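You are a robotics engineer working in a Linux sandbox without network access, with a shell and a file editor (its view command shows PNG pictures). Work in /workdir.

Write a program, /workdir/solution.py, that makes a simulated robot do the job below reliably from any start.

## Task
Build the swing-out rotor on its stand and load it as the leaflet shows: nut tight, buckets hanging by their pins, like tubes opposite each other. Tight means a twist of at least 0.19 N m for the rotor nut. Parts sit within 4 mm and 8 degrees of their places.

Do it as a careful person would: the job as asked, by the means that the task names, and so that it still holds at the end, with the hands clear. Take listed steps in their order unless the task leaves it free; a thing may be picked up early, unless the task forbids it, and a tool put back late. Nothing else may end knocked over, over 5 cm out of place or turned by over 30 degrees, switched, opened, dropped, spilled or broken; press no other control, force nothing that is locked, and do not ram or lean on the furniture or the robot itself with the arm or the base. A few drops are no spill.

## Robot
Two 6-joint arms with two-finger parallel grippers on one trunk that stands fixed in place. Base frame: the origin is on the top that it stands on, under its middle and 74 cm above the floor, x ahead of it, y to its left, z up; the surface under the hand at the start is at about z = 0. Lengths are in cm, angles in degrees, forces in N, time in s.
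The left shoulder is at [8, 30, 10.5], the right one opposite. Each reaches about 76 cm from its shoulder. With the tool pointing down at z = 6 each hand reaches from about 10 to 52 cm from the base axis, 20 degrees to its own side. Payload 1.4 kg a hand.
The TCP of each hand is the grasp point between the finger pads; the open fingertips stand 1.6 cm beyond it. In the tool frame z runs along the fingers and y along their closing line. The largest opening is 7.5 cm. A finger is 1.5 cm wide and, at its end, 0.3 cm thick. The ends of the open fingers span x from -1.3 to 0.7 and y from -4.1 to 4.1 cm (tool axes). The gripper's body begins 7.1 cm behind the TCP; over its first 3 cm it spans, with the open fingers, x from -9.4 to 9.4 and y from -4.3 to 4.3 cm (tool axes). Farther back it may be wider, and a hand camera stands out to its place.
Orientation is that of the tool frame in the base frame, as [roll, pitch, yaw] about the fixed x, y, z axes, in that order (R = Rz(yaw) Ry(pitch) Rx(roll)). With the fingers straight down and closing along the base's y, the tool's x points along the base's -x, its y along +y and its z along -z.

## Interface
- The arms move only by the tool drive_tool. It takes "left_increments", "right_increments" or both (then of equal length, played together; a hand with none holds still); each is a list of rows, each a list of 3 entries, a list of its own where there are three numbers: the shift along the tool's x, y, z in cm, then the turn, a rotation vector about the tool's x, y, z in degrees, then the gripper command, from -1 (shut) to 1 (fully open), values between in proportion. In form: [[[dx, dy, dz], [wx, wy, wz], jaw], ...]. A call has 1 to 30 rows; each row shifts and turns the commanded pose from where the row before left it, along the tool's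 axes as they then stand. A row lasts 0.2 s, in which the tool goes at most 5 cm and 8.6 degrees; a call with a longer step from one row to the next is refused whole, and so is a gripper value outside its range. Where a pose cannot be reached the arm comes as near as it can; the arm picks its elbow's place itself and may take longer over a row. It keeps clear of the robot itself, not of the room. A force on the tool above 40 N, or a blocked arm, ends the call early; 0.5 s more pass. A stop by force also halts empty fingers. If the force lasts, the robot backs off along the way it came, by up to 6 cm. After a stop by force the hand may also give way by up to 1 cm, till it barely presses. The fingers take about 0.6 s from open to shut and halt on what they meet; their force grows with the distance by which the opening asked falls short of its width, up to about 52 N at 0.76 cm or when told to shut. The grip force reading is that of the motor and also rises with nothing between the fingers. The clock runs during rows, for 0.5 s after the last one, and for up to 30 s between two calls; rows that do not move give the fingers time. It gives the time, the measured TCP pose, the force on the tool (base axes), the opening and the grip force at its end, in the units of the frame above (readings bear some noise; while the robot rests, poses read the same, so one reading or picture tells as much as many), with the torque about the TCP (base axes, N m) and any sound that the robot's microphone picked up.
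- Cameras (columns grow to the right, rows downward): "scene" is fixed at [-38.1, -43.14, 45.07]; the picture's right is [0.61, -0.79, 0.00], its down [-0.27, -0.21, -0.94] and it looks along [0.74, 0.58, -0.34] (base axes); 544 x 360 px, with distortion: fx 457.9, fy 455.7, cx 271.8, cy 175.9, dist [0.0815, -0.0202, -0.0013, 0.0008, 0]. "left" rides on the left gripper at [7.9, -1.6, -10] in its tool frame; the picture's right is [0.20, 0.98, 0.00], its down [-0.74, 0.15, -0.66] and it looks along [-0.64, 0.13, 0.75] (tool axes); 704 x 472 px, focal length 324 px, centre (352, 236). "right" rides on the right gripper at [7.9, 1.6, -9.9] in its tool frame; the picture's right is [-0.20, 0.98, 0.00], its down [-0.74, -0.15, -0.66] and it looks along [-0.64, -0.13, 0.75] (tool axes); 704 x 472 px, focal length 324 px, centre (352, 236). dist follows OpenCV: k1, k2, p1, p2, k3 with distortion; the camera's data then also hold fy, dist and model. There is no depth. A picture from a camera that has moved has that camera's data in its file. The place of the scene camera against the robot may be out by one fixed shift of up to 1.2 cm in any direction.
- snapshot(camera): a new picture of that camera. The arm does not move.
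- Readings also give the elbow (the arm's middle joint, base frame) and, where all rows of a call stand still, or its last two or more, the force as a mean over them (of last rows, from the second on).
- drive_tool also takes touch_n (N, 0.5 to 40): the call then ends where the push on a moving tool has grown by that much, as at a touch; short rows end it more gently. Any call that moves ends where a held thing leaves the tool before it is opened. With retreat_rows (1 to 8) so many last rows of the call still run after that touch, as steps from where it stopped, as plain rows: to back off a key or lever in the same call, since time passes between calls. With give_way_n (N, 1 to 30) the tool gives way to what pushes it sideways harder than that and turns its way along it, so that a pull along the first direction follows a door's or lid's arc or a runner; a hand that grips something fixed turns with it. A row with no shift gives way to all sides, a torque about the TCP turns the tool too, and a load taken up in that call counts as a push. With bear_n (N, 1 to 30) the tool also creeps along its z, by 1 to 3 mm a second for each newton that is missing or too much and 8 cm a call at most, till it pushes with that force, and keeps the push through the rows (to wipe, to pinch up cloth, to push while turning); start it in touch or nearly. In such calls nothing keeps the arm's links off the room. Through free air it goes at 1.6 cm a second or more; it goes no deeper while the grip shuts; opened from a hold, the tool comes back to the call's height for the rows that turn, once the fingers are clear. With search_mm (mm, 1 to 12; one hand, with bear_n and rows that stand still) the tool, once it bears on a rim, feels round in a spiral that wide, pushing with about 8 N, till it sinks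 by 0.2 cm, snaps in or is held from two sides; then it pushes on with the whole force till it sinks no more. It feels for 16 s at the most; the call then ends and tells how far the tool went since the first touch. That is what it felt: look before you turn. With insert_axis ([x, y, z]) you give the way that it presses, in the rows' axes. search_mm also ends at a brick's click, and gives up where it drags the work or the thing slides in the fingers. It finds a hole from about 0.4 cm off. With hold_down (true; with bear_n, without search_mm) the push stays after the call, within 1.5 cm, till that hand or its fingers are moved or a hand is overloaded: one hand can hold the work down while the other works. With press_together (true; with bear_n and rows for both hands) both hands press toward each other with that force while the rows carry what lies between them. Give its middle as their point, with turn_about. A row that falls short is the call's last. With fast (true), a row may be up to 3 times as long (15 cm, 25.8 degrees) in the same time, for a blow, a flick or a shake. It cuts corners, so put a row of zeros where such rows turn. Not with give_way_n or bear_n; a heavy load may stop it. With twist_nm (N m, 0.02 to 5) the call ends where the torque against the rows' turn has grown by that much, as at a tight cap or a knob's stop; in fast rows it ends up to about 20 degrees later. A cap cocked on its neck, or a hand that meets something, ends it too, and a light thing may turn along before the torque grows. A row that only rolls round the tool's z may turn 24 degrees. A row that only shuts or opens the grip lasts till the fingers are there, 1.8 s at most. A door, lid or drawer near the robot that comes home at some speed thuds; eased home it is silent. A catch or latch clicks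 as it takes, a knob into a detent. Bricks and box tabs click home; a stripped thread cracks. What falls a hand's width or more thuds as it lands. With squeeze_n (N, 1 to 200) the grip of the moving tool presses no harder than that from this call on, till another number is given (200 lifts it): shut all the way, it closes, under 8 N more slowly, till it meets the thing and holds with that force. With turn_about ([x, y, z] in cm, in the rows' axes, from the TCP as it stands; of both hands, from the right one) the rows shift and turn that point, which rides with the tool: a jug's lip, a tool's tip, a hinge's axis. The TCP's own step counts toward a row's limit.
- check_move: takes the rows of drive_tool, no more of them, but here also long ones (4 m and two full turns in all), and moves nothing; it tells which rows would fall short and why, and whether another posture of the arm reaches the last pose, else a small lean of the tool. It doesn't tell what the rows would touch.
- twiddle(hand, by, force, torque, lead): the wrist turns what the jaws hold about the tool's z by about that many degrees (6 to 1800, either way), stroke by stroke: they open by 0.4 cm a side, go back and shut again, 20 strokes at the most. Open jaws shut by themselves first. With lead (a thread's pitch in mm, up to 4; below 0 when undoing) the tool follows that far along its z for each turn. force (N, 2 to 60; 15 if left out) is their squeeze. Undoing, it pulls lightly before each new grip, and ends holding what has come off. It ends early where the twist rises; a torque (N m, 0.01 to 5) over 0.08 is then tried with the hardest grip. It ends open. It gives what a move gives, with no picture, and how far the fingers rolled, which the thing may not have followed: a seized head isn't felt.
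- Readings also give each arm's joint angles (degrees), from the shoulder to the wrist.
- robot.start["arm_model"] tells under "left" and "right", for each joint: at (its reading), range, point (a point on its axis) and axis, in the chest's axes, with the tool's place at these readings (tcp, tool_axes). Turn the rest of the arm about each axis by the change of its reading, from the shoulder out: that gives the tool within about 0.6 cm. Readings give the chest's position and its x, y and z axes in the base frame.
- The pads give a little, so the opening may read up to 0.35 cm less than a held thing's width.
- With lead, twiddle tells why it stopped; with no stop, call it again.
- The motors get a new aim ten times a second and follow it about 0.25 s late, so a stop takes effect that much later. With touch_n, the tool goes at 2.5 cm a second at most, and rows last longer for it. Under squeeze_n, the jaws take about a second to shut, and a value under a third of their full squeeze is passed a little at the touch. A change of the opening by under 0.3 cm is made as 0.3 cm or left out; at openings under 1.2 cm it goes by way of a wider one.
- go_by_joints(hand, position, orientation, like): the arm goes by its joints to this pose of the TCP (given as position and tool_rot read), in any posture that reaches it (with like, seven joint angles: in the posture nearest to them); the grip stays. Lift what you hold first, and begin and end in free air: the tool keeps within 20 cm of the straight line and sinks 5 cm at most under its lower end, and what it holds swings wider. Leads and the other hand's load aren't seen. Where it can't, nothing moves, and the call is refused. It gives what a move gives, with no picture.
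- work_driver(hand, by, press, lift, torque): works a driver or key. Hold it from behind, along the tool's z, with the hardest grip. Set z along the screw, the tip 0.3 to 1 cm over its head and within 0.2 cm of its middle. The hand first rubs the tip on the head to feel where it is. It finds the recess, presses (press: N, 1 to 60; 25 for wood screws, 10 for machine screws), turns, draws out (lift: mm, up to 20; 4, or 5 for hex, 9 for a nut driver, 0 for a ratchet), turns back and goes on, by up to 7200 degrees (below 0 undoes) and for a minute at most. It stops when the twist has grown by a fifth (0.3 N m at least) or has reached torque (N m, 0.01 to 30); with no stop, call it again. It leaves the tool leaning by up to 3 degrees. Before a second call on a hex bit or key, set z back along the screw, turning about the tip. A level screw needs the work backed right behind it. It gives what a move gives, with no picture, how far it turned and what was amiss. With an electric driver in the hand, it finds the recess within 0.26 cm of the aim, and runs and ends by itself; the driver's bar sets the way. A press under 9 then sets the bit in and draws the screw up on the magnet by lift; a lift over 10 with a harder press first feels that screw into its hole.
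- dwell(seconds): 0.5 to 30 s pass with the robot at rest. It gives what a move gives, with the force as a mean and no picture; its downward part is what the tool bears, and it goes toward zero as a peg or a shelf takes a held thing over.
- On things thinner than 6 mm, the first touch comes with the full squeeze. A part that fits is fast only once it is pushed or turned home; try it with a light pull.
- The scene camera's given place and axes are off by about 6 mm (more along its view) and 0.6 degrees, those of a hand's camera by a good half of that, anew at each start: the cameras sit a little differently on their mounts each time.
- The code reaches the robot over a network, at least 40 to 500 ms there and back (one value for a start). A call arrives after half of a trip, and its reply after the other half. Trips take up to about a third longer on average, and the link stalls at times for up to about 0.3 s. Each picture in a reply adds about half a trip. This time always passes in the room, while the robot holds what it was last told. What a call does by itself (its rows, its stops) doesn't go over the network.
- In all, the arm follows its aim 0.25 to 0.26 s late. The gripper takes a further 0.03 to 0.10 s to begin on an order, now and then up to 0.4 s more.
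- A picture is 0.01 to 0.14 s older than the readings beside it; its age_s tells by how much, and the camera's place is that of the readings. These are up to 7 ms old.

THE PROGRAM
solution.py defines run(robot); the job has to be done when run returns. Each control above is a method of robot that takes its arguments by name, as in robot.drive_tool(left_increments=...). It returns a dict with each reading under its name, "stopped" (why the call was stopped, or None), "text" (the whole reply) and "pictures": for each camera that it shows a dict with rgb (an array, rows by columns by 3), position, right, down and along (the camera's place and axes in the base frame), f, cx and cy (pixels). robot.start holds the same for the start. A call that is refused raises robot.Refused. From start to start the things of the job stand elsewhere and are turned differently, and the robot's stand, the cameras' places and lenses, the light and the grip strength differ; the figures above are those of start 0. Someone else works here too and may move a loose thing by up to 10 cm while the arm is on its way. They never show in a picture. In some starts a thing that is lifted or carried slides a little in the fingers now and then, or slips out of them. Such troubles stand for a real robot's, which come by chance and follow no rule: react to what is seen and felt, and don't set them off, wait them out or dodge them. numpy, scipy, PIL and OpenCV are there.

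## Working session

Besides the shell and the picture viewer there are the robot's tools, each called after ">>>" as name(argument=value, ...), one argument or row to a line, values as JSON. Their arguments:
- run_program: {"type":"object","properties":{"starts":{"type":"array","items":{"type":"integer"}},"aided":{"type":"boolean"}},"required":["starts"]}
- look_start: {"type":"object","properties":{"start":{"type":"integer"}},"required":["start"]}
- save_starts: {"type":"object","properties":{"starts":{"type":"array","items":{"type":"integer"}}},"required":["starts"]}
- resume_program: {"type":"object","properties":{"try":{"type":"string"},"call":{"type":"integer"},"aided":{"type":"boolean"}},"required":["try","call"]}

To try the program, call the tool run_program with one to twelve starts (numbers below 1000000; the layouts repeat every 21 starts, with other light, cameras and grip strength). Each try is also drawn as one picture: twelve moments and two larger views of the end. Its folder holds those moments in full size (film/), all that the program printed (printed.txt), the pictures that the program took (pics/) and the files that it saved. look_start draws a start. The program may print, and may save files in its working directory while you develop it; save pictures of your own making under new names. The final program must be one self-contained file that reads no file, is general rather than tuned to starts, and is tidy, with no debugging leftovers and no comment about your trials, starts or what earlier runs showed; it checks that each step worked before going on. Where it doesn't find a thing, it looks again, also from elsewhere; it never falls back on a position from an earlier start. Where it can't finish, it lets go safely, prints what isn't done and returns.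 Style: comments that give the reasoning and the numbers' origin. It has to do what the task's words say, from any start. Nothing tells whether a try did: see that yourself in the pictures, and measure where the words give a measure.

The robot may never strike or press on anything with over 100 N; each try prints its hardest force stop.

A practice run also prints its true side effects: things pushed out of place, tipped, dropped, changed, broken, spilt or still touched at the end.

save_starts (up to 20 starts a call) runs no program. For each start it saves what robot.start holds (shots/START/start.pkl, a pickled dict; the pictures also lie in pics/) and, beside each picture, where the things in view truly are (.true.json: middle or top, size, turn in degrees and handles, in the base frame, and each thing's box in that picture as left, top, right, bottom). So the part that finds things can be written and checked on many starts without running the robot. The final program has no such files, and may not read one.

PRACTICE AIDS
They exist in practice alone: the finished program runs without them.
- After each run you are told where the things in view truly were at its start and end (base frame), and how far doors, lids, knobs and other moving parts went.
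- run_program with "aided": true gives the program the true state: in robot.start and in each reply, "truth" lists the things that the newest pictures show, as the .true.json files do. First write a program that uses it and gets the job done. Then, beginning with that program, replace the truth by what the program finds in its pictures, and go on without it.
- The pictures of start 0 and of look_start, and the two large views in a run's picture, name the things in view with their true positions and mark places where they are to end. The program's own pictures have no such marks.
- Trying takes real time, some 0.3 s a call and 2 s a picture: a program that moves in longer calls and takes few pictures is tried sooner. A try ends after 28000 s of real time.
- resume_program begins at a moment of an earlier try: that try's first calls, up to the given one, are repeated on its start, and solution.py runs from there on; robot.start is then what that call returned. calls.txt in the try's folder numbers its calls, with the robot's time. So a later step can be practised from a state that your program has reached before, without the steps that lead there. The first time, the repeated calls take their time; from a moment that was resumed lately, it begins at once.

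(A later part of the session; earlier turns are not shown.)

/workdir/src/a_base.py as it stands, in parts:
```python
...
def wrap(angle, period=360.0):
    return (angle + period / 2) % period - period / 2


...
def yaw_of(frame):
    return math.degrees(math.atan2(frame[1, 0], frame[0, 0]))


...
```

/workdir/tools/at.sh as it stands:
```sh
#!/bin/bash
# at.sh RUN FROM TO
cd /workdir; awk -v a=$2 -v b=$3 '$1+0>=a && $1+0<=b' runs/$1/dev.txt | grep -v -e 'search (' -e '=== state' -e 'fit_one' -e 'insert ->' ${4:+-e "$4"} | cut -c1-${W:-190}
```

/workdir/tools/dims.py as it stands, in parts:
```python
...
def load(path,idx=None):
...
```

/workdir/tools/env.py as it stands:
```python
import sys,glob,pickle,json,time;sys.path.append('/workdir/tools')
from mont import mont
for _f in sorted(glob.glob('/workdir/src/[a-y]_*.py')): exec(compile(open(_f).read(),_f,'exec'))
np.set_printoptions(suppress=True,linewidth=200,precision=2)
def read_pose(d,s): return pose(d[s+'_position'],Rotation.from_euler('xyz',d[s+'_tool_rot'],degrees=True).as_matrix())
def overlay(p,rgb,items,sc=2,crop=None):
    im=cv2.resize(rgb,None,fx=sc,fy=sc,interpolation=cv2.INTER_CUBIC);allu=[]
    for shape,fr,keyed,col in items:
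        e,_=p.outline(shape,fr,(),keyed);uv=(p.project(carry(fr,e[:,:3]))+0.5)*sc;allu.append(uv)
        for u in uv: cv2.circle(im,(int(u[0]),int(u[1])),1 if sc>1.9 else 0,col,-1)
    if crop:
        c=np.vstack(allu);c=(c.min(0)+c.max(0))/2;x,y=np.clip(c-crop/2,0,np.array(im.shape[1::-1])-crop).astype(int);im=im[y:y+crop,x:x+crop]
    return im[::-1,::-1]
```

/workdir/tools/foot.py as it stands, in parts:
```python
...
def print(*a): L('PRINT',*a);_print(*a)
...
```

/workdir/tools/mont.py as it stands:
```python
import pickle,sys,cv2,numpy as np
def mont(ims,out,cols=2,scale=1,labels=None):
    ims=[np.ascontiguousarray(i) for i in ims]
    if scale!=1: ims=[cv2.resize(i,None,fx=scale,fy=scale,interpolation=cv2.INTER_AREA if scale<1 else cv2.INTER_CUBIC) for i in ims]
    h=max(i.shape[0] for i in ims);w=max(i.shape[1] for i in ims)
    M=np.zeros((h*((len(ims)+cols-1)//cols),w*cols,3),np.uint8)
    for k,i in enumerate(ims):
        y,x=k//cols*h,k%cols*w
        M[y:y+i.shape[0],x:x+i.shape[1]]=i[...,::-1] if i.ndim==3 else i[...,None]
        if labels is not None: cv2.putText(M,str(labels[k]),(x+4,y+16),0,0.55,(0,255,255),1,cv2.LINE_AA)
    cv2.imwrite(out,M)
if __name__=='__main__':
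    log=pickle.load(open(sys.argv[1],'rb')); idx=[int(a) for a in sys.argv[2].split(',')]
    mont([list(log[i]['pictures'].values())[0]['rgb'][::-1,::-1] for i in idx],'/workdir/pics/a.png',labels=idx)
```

```bash
cd /workdir && W=150 tools/at.sh 030_start54 45 119 | grep -e look -e inspect | cut -c1-120 | head -22; python3 - <<'E'
exec(open('/workdir/tools/env.py').read())
for n in list(range(22,56,1)):
    d=pickle.load(open('/workdir/runs/030_start54/look%03d.pkl'%n,'rb'));print(n,*['%s%.1f'%(t[0][0],wrap(yaw_of(t[1]),90)) for t in d['things'] if t[0] in('stand','rotor')[:1+(n>38)]],end=' | ')
E
python3 tools/show.py 030_start54 23 39 43 45 47 54 -w 3 -s 3 -c 480
```

```text
  48   look#21 l T sta q0.71 s0.76 x5 | *yel q0.74 s0.43 x1
  50   look#22 l T sta q0.75 s0.73 x5
  50  inspect stand[27.1 16.3  0. ] 2 -> ((),()) 
  53   look#23 r T col q0.76 s0.95 x3 | *col q0.88 s0.95 x2
  55   look#24 r T col q0.92 s1.00 x9
  59   look#25 r T col q0.93 s1.00 x5 | *red q0.78 s0.32 x9
  63     look#26 r TT sta q0.75 s0.55 x12 | col q0.89 s0.72 x1
  67    look#27 r TT sta q0.74 s0.54 x14 | col q0.93 s0.73 x0
  72    look#28 r TT sta q0.79 s0.54 x7 | col q0.94 s0.65 x1
  78   look#29 r TT sta q0.76 s0.62 x10 | col q0.95 s0.57 x3
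  81   look#30 r TT sta q0.79 s0.52 x3 | col q0.87 s0.85 x1
  85   look#31 l T *G2 q0.64 s0.51 x15 | rot q0.92 s0.91 x13
  87   look#32 l T rot q0.91 s0.91 x8
  91   look#33 l T rot q0.83 s0.83 x6
  95     look#34 l TT rot q0.78 s0.77 x1 | sta q0.58 s0.12 x2
  98    look#35 l TT rot q0.78 s0.77 x0 | sta q0.54 s0.11 x18
 101    look#36 l TT rot q0.76 s0.77 x0
 104    look#37 l TT rot q0.81 s0.77 x0 | sta q0.55 s0.18 x6
 109    look#38 l TT rot q0.81 s0.77 x0 | sta q0.62 s0.15 x8
 113    look#39 l TT rot q0.80 s0.77 x0 | sta q0.64 s0.15 x2
 118    look#40 l TT rot q0.81 s0.77 x0 | sta q0.58 s0.18 x7
22 s-27.1 | 23 s-27.1 | 24 s-27.1 | 25 s-27.1 | 26 s-26.8 | 27 s-26.6 | 28 s-26.5 | 29 s-26.3 | 30 s-26.3 | 31 s-21.7 | 32 s-21.7 | 33 s-21.8 | 34 s-21.5 | 35 s-21.6 | 36 s-21.5 | 37 s-21.9 | 38 s-21.9 | 39 s-22.0 r-21.9 | 40 s-22.1 r-22.1 | 41 s-22.1 r-22.3 | 42 s-22.0 r-22.1 | 43 s-22.2 r-21.7 | 44 s-22.3 r-23.7 | 45 s-30.6 r-23.7 | 46 s-30.7 r-30.7 | 47 s-30.6 r-30.7 | 48 s-30.6 r-29.7 | 49 s-24.0 r-30.4 | 50 s-24.0 r-24.5 | 51 s-24.0 r-23.9 | 52 s-24.0 r-23.6 | 53 s-23.9 r-23.7 | 54 s-23.9 r-23.8 | 55 s-23.9 r-23.8 | 
```

View /workdir/pics/show.png

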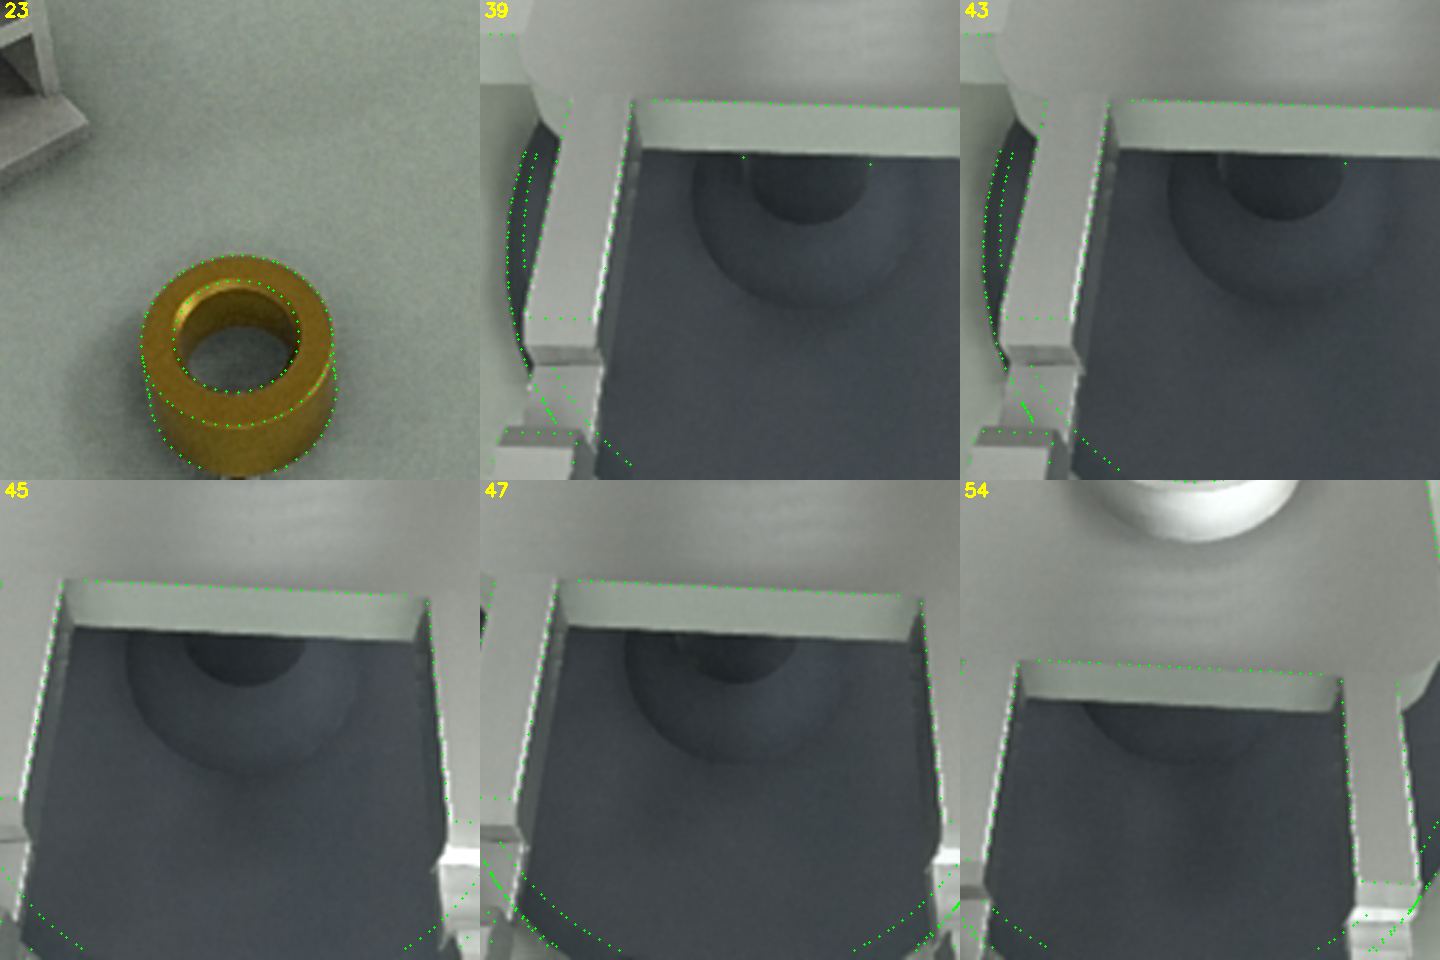

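```bash
cd /workdir && W=150 tools/at.sh 030_start54 192 204 | cut -c1-150;  W=150 tools/at.sh 030_start54 522 537; W=140 tools/at.sh 030_start54 684 742 | grep -v arrive | head -48; grep -e '-sleeve' -e '+sleeve' runs/030_start50/dev.txt | cut -c1-200
```

```text
 192   look#61 l TT sta q0.65 s0.34 x2 | was q0.97 s0.27 x0 | *yel q0.79 s0.71 x0
 195   look#62 l TT sta q0.73 s0.36 x1 | was q0.84 s0.59 x4
 195  let_go L seat(stand [27.2 16.2 10.5]) [0. 0. 0.] ->  
 195  plan nut[  8.  -14.3  -0. ] seat(stand [27.2 16.2 12.1]) -> (9.06,L,(5,3),seat(stand [27.2 16.2 12.1])) 
 197   look#63 l T nut q0.93 s1.00 x3
 199   look#64 l T nut q0.83 s1.00 x6 | *nut q0.93 s1.00 x5
 200  pick L nut[  8.2 -14.3  -0. ] (5,3) !! the arm does not get down to the nut
 200  PRINT the arm does not get down to the nut
 202  recover ->  
 202  plan nut[  8.2 -14.3  -0. ] seat(stand [27.2 16.2 12.1]) -> (8.74,L,(33,4),seat(stand [27.2 16.2 12.1])) 
 204   look#65 l T nut q0.96 s1.00 x5
 522   lower -> True rel [0.03 0.03 0.41] tilt 0.2 twist -0.2 F [2.9, -0.8, 0.6]
 523   lower -> True rel [ 0.08 -0.02 -0.02] tilt 0.3 twist -0.2 F [1.5, -0.2, 1.4]
 524   look#119 l TTT rot q0.72 s0.40 x8 | *was q0.57 s0.30 x21 | buc q0.72 s0.46 x2
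 527   look#120 l TTT rot q0.68 s0.38 x182 | *rot q0.73 s0.38 x20 | buc q0.78 s0.71 x9
 527  let_go L seat(rotor [29.7 22.1  2.9]) [0. 0. 0.] ->  
 527  plan bucket[47.5 41.3 -0. ] seat(rotor [21.3 19.   3. ]) -> (9.63,L,(0,4),seat(rotor [21.3 19.   3. ])) 
 529   look#121 l T buc q0.84 s1.00 x10
 529  pick L bucket[47.5 41.3 -0. ] (0,4) !! the pins of the bucket are not seen
 529  PRINT the pins of the bucket are not seen
 531  recover ->  
 531  plan bucket[47.5 41.3 -0. ] seat(rotor [21.3 19.   3. ]) -> (9.14,L,(31,4),seat(rotor [21.3 19.   3. ])) 
 533   look#122 l T buc q0.84 s1.00 x10 | buc q0.83 s1.00 x0
 533  pick L bucket[47.5 41.3 -0. ] (31,4) -> False gap 5.50 posture [ 16.  43.  11. -45.  13.]
 533  plan bucket[47.5 41.3 -0. ] seat(rotor [21.3 19.   3. ]) -> (8.96,L,(35,4),seat(rotor [21.3 19.   3. ])) 
 535   look#123 l T buc q0.83 s1.00 x20
 688    before wiggle h 0.38 aim-read 0.55 [0.5, 3.9, 1.3]
 689    before wiggle h 0.54 aim-read 0.41 [-1.6, -2.2, -2.9]
 690    before wiggle h 0.62 aim-read 0.33 [-2.6, -6.7, -3.6]
 691   lower -> False rel [0.13 0.01 0.68] tilt 0.7 twist -0.0 F [-2.0, -4.7, -2.3]
 692   look#166 r TTTT *rot q0.81 s0.45 x3 | buc q0.80 s0.59 x28 | *buc q0.86 s0.59 x12 | sle q0.81 s0.45 x8
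 694    look#167 r T?TT sle q0.87 s0.78 x1
 694   sight ->  rel [-0.02 -0.16  8.28] tilt 1.1 twist 0.0 F [-1.0, -4.5, -3.1]
 698    look#168 r TTTT sle q0.85 s0.79 x0 | buc q0.84 s0.37 x4 | *nut q0.70 s1.00 x5
 698   sight ->  rel [0.03 0.02 7.37] tilt 0.1 twist 0.0 F [1.4, 4.2, 2.8]
 699    before wiggle h 6.90 aim-read 0.44 [1.0, 4.5, 3.5]
 700    before wiggle h 6.95 aim-read 0.41 [-1.3, -3.6, -2.9]
 701    before wiggle h 7.21 aim-read 0.15 [0.3, 2.6, 1.6]
 702   lower -> False rel [-0.14 -0.1   7.36] tilt 1.3 twist 0.0 F [-0.7, -3.0, -2.8]
 704    look#169 r T?TT *rot q0.73 s0.36 x9 | sle q0.86 s0.78 x1 | *nut q0.76 s1.00 x9
 704   sight ->  rel [ 0.08 -0.13  7.93] tilt 1.5 twist -0.0 F [-1.4, -4.6, -3.2]
 709    look#170 r TTTT *rot q0.75 s0.38 x14 | sle q0.85 s0.78 x0 | buc q0.75 s0.37 x3 | *nut q0.77 s1.00 x9
 709   sight ->  rel [-0.13 -0.12  7.42] tilt 0.2 twist 0.0 F [1.2, 3.6, 2.7]
 714    look#171 r TTTT sle q0.85 s0.78 x0 | buc q0.85 s0.37 x4
 714   sight ->  rel [0.   0.02 7.4 ] tilt 0.0 twist -0.0 F [-0.1, -0.4, -1.2]
 715    before wiggle h 7.08 aim-read 0.42 [2.0, 6.4, 4.5]
 716    before wiggle h 7.32 aim-read 0.20 [-0.4, -3.3, -2.8]
 717    before wiggle h 7.41 aim-read 0.11 [-1.0, -3.4, -2.6]
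 718   lower -> False rel [0.01 0.03 7.63] tilt 1.7 twist -0.0 F [-1.4, -3.2, -2.1]
 720    look#172 r T?TT *rot q0.71 s0.36 x8 | sle q0.86 s0.78 x6 | *nut q0.78 s1.00 x7 | was q0.45 s0.58 x30
 720   sight ->  rel [0.06 0.02 8.13] tilt 2.1 twist -0.0 F [-1.0, -4.6, -4.0]
 720  insert R seat(bucket [21.4 19.3  3.5]) !! the sleeve does not go into its place
 720  PRINT the sleeve does not go into its place
 722  recover ->  
 724     look#173 r TTTT sle q0.82 s0.78 x1 | buc q0.89 s0.26 x4
 724    sight ->  rel [ 1.86 -1.74  9.06] tilt 1.0 twist -0.0 F [1.4, 4.0, 1.8]
 726     look#174 r T?TT sle q0.86 s0.78 x2 | *was q0.69 s0.48 x19
 726    sight ->  rel [-0.21 -0.36  9.81] tilt 1.7 twist -0.0 F [-1.0, -5.0, -4.1]
 728     look#175 r T?TT sle q0.86 s0.78 x1
 728    sight ->  rel [-0.23 -0.33  9.75] tilt 1.8 twist 0.0 F [0.5, 1.3, 1.8]
 728   bring -> [0. 0. 0.] posture [73. 51. 22. -7. 38.]
 732    look#176 r TTTT sle q0.82 s0.78 x0 | buc q0.76 s0.39 x4 | was q0.47 s0.62 x16 | *was q0.55 s0.61 x16
 732   sight ->  rel [0.1  0.1  7.31] tilt 0.3 twist 0.0 F [2.2, 4.3, 2.0]
 736    look#177 r TTTT sle q0.84 s0.78 x0 | buc q0.69 s0.37 x3
 736   sight ->  rel [ 0.03 -0.    7.54] tilt 0.3 twist 0.0 F [2.1, 3.8, 2.3]
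 737    before wiggle h 7.05 aim-read 0.38 [1.4, 4.4, 2.6]
 738    before wiggle h 6.88 aim-read 0.56 [-1.8, -4.2, -3.8]
 739    before wiggle h 7.09 aim-read 0.36 [-1.6, -2.7, -2.8]
 740   lower -> False rel [-0.11 -0.2   7.05] tilt 1.3 twist 0.0 F [-0.3, -3.0, -3.6]
 742    look#178 r T?TT sle q0.86 s0.78 x1
 742   sight ->  rel [-0.22 -0.32  8.32] tilt 1.9 twist -0.0 F [-1.8, -8.2, -5.2]
 187   look#60 l T nut q0.86 s1.00 x5 | sle q0.09 s0.62 x5 -sleeve[ 7.6 -8.  -0. ]
 617   look#140 l   +sleeve[ 7.6 -8.  -0. ]
```

```bash
cd /workdir && wc -l src/*.py && cat src/a_base.py src/b_shapes.py
```

```text
   145 src/a_base.py
   231 src/b_shapes.py
   270 src/c_picture.py
    60 src/e_kin.py
   370 src/f_map.py
   130 src/g_arm.py
   187 src/h_plan.py
   198 src/i_look.py
   564 src/j_job.py
    31 src/kin0.py
    75 src/vis0.py
  2261 total
"""Builds the swing-out rotor on its stand and loads it.

The leaflet's order: collar, rotor, washer, nut (tight), four buckets, four sleeves, four tubes
with like tubes opposite each other.

The arms' readings are some degrees off, and the fits are a fraction of a millimetre wide, so all
is measured by the hand cameras: models of the parts are fitted to the edges in each picture, and
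one Kalman filter keeps the places of the parts together with the errors of both arms. A held part
and its seat are measured in the same picture, where most of what is left of those errors cancels.

Lengths are in cm and angles in degrees. A pose is a 4 x 4 matrix in the base frame; a part's own
frame has its origin in the middle of its underside.
"""
import collections
import contextlib
import itertools
import math

import cv2
import numpy as np
from scipy.spatial.transform import Rotation

EYE3 = np.eye(3)
EX, EY, EZ = EYE3
inv = np.linalg.inv


def norm(v):
    return np.sqrt(np.einsum("...i,...i", v, v))


def unit(v):
    return v / (norm(v)[..., None] + 1e-12)


def wrap(angle, period=360.0):
    return (angle + period / 2) % period - period / 2


def rot(vector):
    """The matrix of a rotation vector."""
    return Rotation.from_rotvec(vector, degrees=True).as_matrix()


def rotvec(matrix):
    return Rotation.from_matrix(matrix[..., :3, :3]).as_rotvec(degrees=True)


def pose(place=(0, 0, 0), axes=EYE3):
    place, axes = np.asarray(place, float), np.asarray(axes, float)
    out = np.zeros(np.broadcast_shapes(place.shape[:-1], axes.shape[:-2]) + (4, 4))
    out[..., :3, :3], out[..., :3, 3], out[..., 3, 3] = axes, place, 1
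    return out


def upright(place, yaw=0.0):
    return pose(place, rot(yaw * EZ))


def raised(frame, height):
    return pose(np.multiply.outer(height, EZ)) @ frame


def about(point, vector):
    """The motion that turns by a rotation vector about a point."""
    turn = rot(vector)
    return pose(point - turn @ point, turn)


def carry(frame, points):
    """Points given in a frame (or in each of several), in the frame's parent."""
    points = np.asarray(points, float)
    if frame.ndim == 2:
        return points @ frame[:3, :3].T + frame[:3, 3]
    return points @ frame[:, :3, :3].transpose(0, 2, 1) + frame[:, None, :3, 3]


def nudged(frame, step, pivot):
    """A pose shifted by step[:3] and turned by step[3:] about the pivot."""
    return pose(step[:3]) @ about(pivot, step[3:]) @ frame


def step_between(old, new, pivot):
    """The step that nudged() needs to get from one pose to the other."""
    motion = new @ inv(old)
    return np.r_[carry(motion, pivot) - pivot, rotvec(motion)]


def lever(arm):
    """Turns a step about one point into the same step about a point that lies `arm` from it."""
    out = np.tile(np.eye(6), (*np.shape(arm)[:-1], 1, 1))
    out[..., :3, 3:] = np.radians(np.cross(np.asarray(arm)[..., None, :], EYE3))
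    return out


def in_axes(frame):
    """Turns a step in a frame's own axes into the same step in its parent's axes."""
    out = np.zeros((*frame.shape[:-2], 6, 6))
    out[..., :3, :3] = out[..., 3:, 3:] = frame[..., :3, :3]
    return out


def between(old, new, shift=3.0, turn=6.0):
    """Poses on the straight way to a new one, at most this shift and turn apart."""
    step = step_between(old, new, old[:3, 3])
    count = int(max(norm(step[:3]) / shift, norm(step[3:]) / turn)) + 1
    return [nudged(old, step * (k + 1) / count, old[:3, 3]) for k in range(count)]


def yaw_of(frame):
    return math.degrees(math.atan2(frame[1, 0], frame[0, 0]))


def tilt_of(frame):
    return math.degrees(math.acos(np.clip(frame[2, 2], -1, 1)))


def heading(yaw):
    yaw = np.radians(yaw)
    return np.stack([np.cos(yaw), np.sin(yaw), 0 * yaw], -1)


def hand_axes(yaw, pitch):
    """Tool axes with a level closing line and the fingers `pitch` ahead of straight down."""
    yaw, pitch = np.broadcast_arrays(yaw, np.radians(pitch))
    ahead, sin, cos = heading(yaw), np.sin(pitch)[..., None], np.cos(pitch)[..., None]
    return np.stack([-cos * ahead - sin * EZ, heading(yaw + 90), sin * ahead - cos * EZ], -1)


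def hand_angles(frame):
    """Yaw and pitch of a tool pose, as hand_axes() takes them."""
    yaw = math.degrees(math.atan2(-frame[0, 1], frame[1, 1]))
    return yaw, math.degrees(math.atan2(frame[:3, 2] @ heading(yaw), -frame[2, 2]))


class Stuck(Exception):
    """The job cannot be finished."""


class Trouble(Exception):
    """A step did not work; it may be tried again."""


class NoWay(Trouble):
    """A move could not be planned, so nothing has moved."""
# ---------------------------------------------------------------------------- the parts' shapes
# The sizes were measured in close-up pictures of the parts.

def ring(radius, z, count, start=0.0, sweep=360.0):
    return radius * heading(start + sweep * (np.arange(count) + 0.5) / count) + z * EZ


def corners(half_x, half_y, z):
    return [(x * half_x, y * half_y, z) for x, y in ((1, 1), (-1, 1), (-1, -1), (1, -1), (1, 1))]


def slab(start, way, low, high):
    """Where a ray enters and leaves the space between two parallel planes."""
    way = np.where(abs(way) < 1e-9, 1e-9, way)
    a, b = (low - start) / way, (high - start) / way
    return np.minimum(a, b), np.maximum(a, b)


class Shape:
    """A kind of part: its edges, the solids that hide what lies behind it, and its colour."""

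    def __init__(self, name, count, radius, height, colour=None, period=0.0, spacing=0.1):
        self.name, self.count, self.radius, self.height = name, count, radius, height
        self.colour = colour  # ranges of log(R/G), log(B/G) and log(G), against the table's
        self.period = period  # the turn after which it looks the same again; 0 if it is round
        self.spacing = spacing
        self.middle = height / 2 * EZ
        self.fixed = np.zeros((0, 7))  # point, tangent, and 1 for an edge that shows the turn
        self.walls, self.drums, self.boxes = [], np.zeros((0, 3)), np.zeros((0, 2, 3))
        self.inside = self.outside = None

    def circle(self, radius, z, frame=np.eye(4), keyed=False):
        points = ring(radius, 0, int(2 * math.pi * radius / self.spacing))
        tangents = unit(np.cross(EZ, points)) @ frame[:3, :3].T
        self.fixed = np.r_[self.fixed, np.c_[carry(frame, points + z * EZ), tangents,
                                             np.full(len(points), keyed)]]
        return self

    def samples(self, a, b, keyed):
        count = max(2, int(norm(b - a) / self.spacing))
        return np.c_[a + np.outer((np.arange(count) + 0.5) / count, b - a),
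                     np.tile([*unit(b - a), keyed], (count, 1))]

    def path(self, points, yaw=0.0):
        points = carry(upright((0, 0, 0), yaw), points)
        self.fixed = np.vstack([self.fixed, *(self.samples(a, b, True)
                                              for a, b in zip(points, points[1:]))])
        return self

    def solid(self, radius, low, high):
        """A round part whose edges are too faint or hidden to be measured."""
        self.drums = np.r_[self.drums, [(radius, low, high)]]
        return self

    def wall(self, radii, heights, frame=np.eye(4), keyed=False):
        """A round wall or a cone, from one radius and height to another."""
        self.walls.append((np.broadcast_to(radii, 2), np.array(heights), frame, keyed))
        return self

    def drum(self, radius, low, high, rims=(True, True)):
        self.wall(radius, (low, high))
        for z in itertools.compress((low, high), rims):
            self.circle(radius, z)
        return self.solid(radius, low, high)

    def box(self, low, high, yaw=0.0):
        ends = carry(upright((0, 0, 0), yaw), [low, high])
        self.boxes = np.r_[self.boxes, [[ends.min(0), ends.max(0)]]]
        return self

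    def probes(self, inside, foot, head, bottom=0.0):
        """Points that show its colour and points that do not, for a view along its own x."""
        sides = [(0, s * (r + 0.55), z) for s in (1, -1)
                 for r, z in np.linspace((foot, bottom), (head, self.height), 5)]
        self.inside = np.vstack([ring(r, z, 8) for r, z in inside])
        self.outside = np.r_[ring(head + 0.7, self.height, 5, -75, 150), sides,
                             ring(foot + 0.7, bottom, 5, 105, 150)]
        return self

    def edges(self, eye):
        """The fixed edges, and the outlines of the round walls as seen from the eye."""
        found = [self.fixed]
        for radii, heights, frame, keyed in self.walls:
            x, y, z = carry(inv(frame), eye)
            at_eye = radii[0] + (z - heights[0]) * (radii[1] - radii[0]) / (heights[1] - heights[0])
            if math.hypot(x, y) > abs(at_eye):
                graze = math.acos(at_eye / math.hypot(x, y))
                for side in heading(np.degrees(math.atan2(y, x) + np.r_[graze, -graze])):
                    ends = np.outer(radii, side) + np.outer(heights, EZ)
                    found.append(self.samples(*carry(frame, ends), keyed))
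        return np.vstack(found)

    def hides(self, points, eye, margin):
        """Which points its solids, grown by the margin, hide from the eye."""
        way = eye - points
        radius, low, high = self.drums.T[:, :, None]
        a = (way[:, :2] ** 2).sum(1) + 1e-12
        b = (points[:, :2] * way[:, :2]).sum(1)
        root = b * b - a * ((points[:, :2] ** 2).sum(1) - (radius + margin) ** 2)
        half = np.sqrt(np.maximum(root, 0))
        enter, leave = slab(points[:, 2], way[:, 2], low - margin, high + margin)
        hidden = (np.maximum(np.maximum(enter, (-b - half) / a), 0)
                  < np.minimum(np.minimum(leave, (half - b) / a), 1)).any(0)
        enter, leave = slab(points, way, self.boxes[:, :1] - margin, self.boxes[:, 1:] + margin)
        return hidden | (np.maximum(enter.max(2), 0) < np.minimum(leave.min(2), 1)).any(0)

    def distance(self, points):
        """How far points in its own frame are from its solids."""
        radius, low, high = self.drums.T[:, :, None]
        beyond = np.stack([norm(points[:, :2]) - radius,
                           np.maximum(low - points[:, 2], points[:, 2] - high)], -1)
        past = np.maximum(self.boxes[:, :1] - points, points - self.boxes[:, 1:])
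        return np.r_[norm(np.maximum(beyond, 0)), norm(np.maximum(past, 0))].min(0)


SHOULDER, SHAFT_TOP, STUD_TOP = 6.6, 10.25, 12.5  # heights on the stand
FORK_RADIUS, FORK_FLOOR, PIN_HEIGHT, PIN_RADIUS = 6.36, 0.45, 5.8, 0.3
PALE = ((0.018, 0.09), (0.0, 0.09))  # bare metal is neutral, and the table a little green


def make_stand():
    stand = Shape("stand", 1, 6.2, STUD_TOP, ((-0.14, 0.05), (0.05, 0.24), (-1.6, -0.5)), 90)
    stand.drum(6.2, 0, 1.2).circle(5.8, 1.62).drum(1.28, 2.9, SHOULDER + 0.05, (False, True))
    stand.solid(5.8, 0, 1.6).solid(1.7, 0, 2.3)
    stand.drum(0.375, SHAFT_TOP, STUD_TOP - 0.1, (False, False)).circle(0.3, STUD_TOP)
    stand.box((-0.67, -0.67, SHOULDER), (0.67, 0.67, SHAFT_TOP))
    for yaw in range(0, 360, 90):
        stand.path([(0.67, 0.67, SHOULDER + 0.05), (0.67, 0.67, SHAFT_TOP)], yaw)
        for z in (SHOULDER + 0.05, SHAFT_TOP):
            stand.path([(0.67, -0.67, z), (0.67, 0.67, z)], yaw)
    stand.inside = np.r_[ring(5.7, 1.2, 16), ring(3, 1.6, 8), ring(0.7, 5.5, 4)]
    stand.outside = np.r_[ring(6.8, 1.4, 6, 20, 70), ring(6.8, 1.4, 6, -90, 70),
                          ring(6.8, 0, 12, 90, 180)]
    return stand


def make_rotor():
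    rotor = Shape("rotor", 1, 8.2, 2.6, (*PALE, (-0.55, 0.35)), 90, 0.13)
    rotor.drum(1.78, 1.2, 2.55, (False, False)).circle(1.72, 2.6)
    rotor.box((-3.6, -3.6, 0), (3.6, 3.6, 1.18))
    inside, outside = [], []
    for yaw in range(0, 360, 90):
        rotor.path([(0.725, -0.725, 2.6), (0.725, 0.725, 2.6)], yaw)
        rotor.path([(3.6, -1.9, 1.18), (3.6, 1.9, 1.18)], yaw)
        for y, (x0, x1) in itertools.product((2.455, -2.455), ((3.6, 5.89), (6.83, 7.7))):
            block = np.add(corners((x1 - x0) / 2, 0.358, 1.16), ((x0 + x1) / 2, y, 0))
            rotor.path(block if x0 > 4 else block[[2, 3, 0, 1]], yaw)
            rotor.box((x0, y - 0.35, 0), (x1, y + 0.35, 1.16), yaw)
        turn = upright((0, 0, 0), yaw)
        inside += [carry(turn, [(x, y, 0.8) for x in (2.6, 4.4, 5.4, 7.2) for y in (2.45, -2.45)])]
        outside += [carry(turn, [(5.2, 0, 0.6), (6.4, 0.9, 0.6), (6.4, -0.9, 0.6), (7.6, 0, 0.6),
                                 (4.5, 4.5, 0.6), (6.5, 4, 0.6), (6.5, -4, 0.6), (9, 2.45, 0.6)])]
    rotor.inside, rotor.outside = np.vstack(inside), np.vstack(outside)
    return rotor


def make_bucket():
    bucket = Shape("bucket", 4, 2.0, 8.0, ((-0.3, 0.3), (-0.3, 0.35), (-9, -0.8)), 180)
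    bucket.drum(1.754, 0.1, 5.31, (True, False)).drum(2.0, 5.31, 8.0).circle(1.63, 8.0)
    for side in (90, -90):
        pin = pose(PIN_HEIGHT * EZ, rot(side * EX))
        bucket.wall(0.29, (2.0, 2.9), pin, True).circle(0.29, 2.9, pin, True)
    bucket.box((-0.18, -2.85, PIN_HEIGHT - 0.18), (0.18, 2.85, PIN_HEIGHT + 0.18))
    return bucket.probes([(1.3, 0.7), (1.3, 3), (1.5, 5.5), (1.5, 7.7)], 1.75, 2.0)


def make_tube(name, colour):
    tube = Shape(name, 2, 1.1, 11.9, colour).drum(1.08, 10.69, 11.9).solid(0.745, 1.6, 10.69)
    # Either the clear wall (0.79) or the liquid in it (0.71) shows. The tip tells a held tube's tilt.
    tube.wall((0.76, 0.79), (8.0, 10.69)).wall(0.75, (1.6, 4.0)).wall((0.24, 0.745), (0, 1.6))
    tube.middle = 11.3 * EZ
    return tube.probes([(0.85, 10.9), (0.85, 11.7)], 1.0, 1.0, bottom=10.7)


def make_leaflet():
    """An easel whose printed face looks along its own -y and leans back by 20 degrees."""
    leaflet = Shape("leaflet", 1, 23.0, 26.5, ((0.032, 0.13), (-0.06, 0.05), (-0.6, 0.7)), 360, 0.4)
    foot, top = np.array([0, -9.65, 0.05]), np.array([0, 0, 26.5])

    def face(across, up):
        return foot + up * (top - foot) + across * EX

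    leaflet.path([face(-21, 0.7), face(-21, 0), face(21, 0), face(21, 0.7)])
    for up in np.arange(0.05, 1, 0.1):
        leaflet.box((-21, -9.65 * (1 - up) + 0.5, 0), (21, 9.65 * (1 - up), 26.5 * up))
    return leaflet


YELLOW, RED = ((0.1, 0.45), (-1.6, -0.4)), ((0.55, 1.7), (-0.45, 0.15))
STAND, ROTOR, BUCKET, LEAFLET = make_stand(), make_rotor(), make_bucket(), make_leaflet()
COLLAR = Shape("collar", 1, 1.7, 1.2, (*YELLOW, (-1.5, 0.1))).drum(1.7, 0, 1.2).circle(1.12, 1.2)
COLLAR.probes([(1.4, 1.2), (1.4, 0.7)], 1.7, 1.7)
WASHER = Shape("washer", 1, 1.5, 0.8, (*PALE, (-0.3, 0.9))).drum(1.5, 0, 0.8).circle(0.42, 0.8)
WASHER.probes([(1.1, 0.8), (0.8, 0.8)], 1.5, 1.5)
NUT = Shape("nut", 1, 1.6, 1.8, (*RED, (-2.4, -0.7))).drum(1.56, 0.6, 1.8).circle(0.39, 1.8)
NUT.solid(1.0, 0, 0.6).probes([(1.1, 1.8), (1.1, 0.9)], 1.6, 1.6, bottom=0.3)
SLEEVE = Shape("sleeve", 4, 1.8, 8.6, ((-0.9, -0.18), (0.3, 0.9), (-2, 0.3)))
SLEEVE.drum(1.463, 0.2, 7.25, (False, False)).drum(1.8, 7.25, 8.6).circle(0.864, 8.6)
SLEEVE.probes([(1.0, 1), (1.0, 3.5), (1.0, 6), (1.35, 8.5)], 1.46, 1.8)
RED_TUBE = make_tube("red tube", (*RED, (-1.8, -0.3)))
YELLOW_TUBE = make_tube("yellow tube", (*YELLOW, (-0.7, 0.7)))
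TUBES = (RED_TUBE, YELLOW_TUBE)
TUBE_FOOT, TUBE_SPACING = 0.6, 4.4  # in the rack
TABLE = Shape("table", 1, 0.0, 0.0, ((-0.04, 0.022), (-0.045, 0.035), (-0.7, 0.5)))
RACK = Shape("rack", 1, 9.5, 7.0).box((-9, -3.1, 0), (9, 3.1, 7))
PARTS = (STAND, SLEEVE, BUCKET, ROTOR, *TUBES, NUT, COLLAR, WASHER)

# How each part is held: its width there, the lowest height on it that the fingertips may reach
# (clear of the table, the rotor's plate, the fork or the bucket's rim), and the squeeze in N.
Grip = collections.namedtuple("Grip", "width floor squeeze")
GRIPS = {COLLAR: Grip(3.4, 0.18, 20), ROTOR: Grip(3.6, 1.38, 35), WASHER: Grip(3.0, 0.14, 20),
         NUT: Grip(3.2, 0.35, 20), BUCKET: Grip(4.0, 6.55, 25), SLEEVE: Grip(3.6, 7.45, 20),
         RED_TUBE: Grip(2.2, 10.3, 14), YELLOW_TUBE: Grip(2.2, 10.3, 14)}

# The fingers in the tool frame, as (x, distance outward from the pad, z).
OPEN = 7.5
FINGER_OUTLINE = np.array([(-3.377, 0, -2.3), (-0.724, 0, 1.392), (0.498, 0, 1.502),
                           (0.65, 0.233, 1.431), (0.74, 0.668, -1.405), (0.851, 2.06, -5.0)])
FINGER_SOLIDS = (np.r_[FINGER_OUTLINE[:5], [(0.75, 0, -2.3)]],
                 np.r_[FINGER_OUTLINE[[0, 4, 5]], [(0.85, 2.45, -6.1), (0.75, 0, -6.8),
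                                                   (-9, 0, -6.5), (-4, 2.45, -6.8)]],
                 np.array(list(itertools.product((-7.5, -1), (-4.9, 2.6), (-6.1, -7.5)))))


def on_fingers(points, gap):
    return [(points + gap / 2 * EY) * (1, side, 1) for side in (1, -1)]


FINGERS = Shape("fingers", 1, 8.0, 0.0, period=360)
FINGERS.path(on_fingers(FINGER_OUTLINE, OPEN)[0]).path(on_fingers(FINGER_OUTLINE, OPEN)[1])
```

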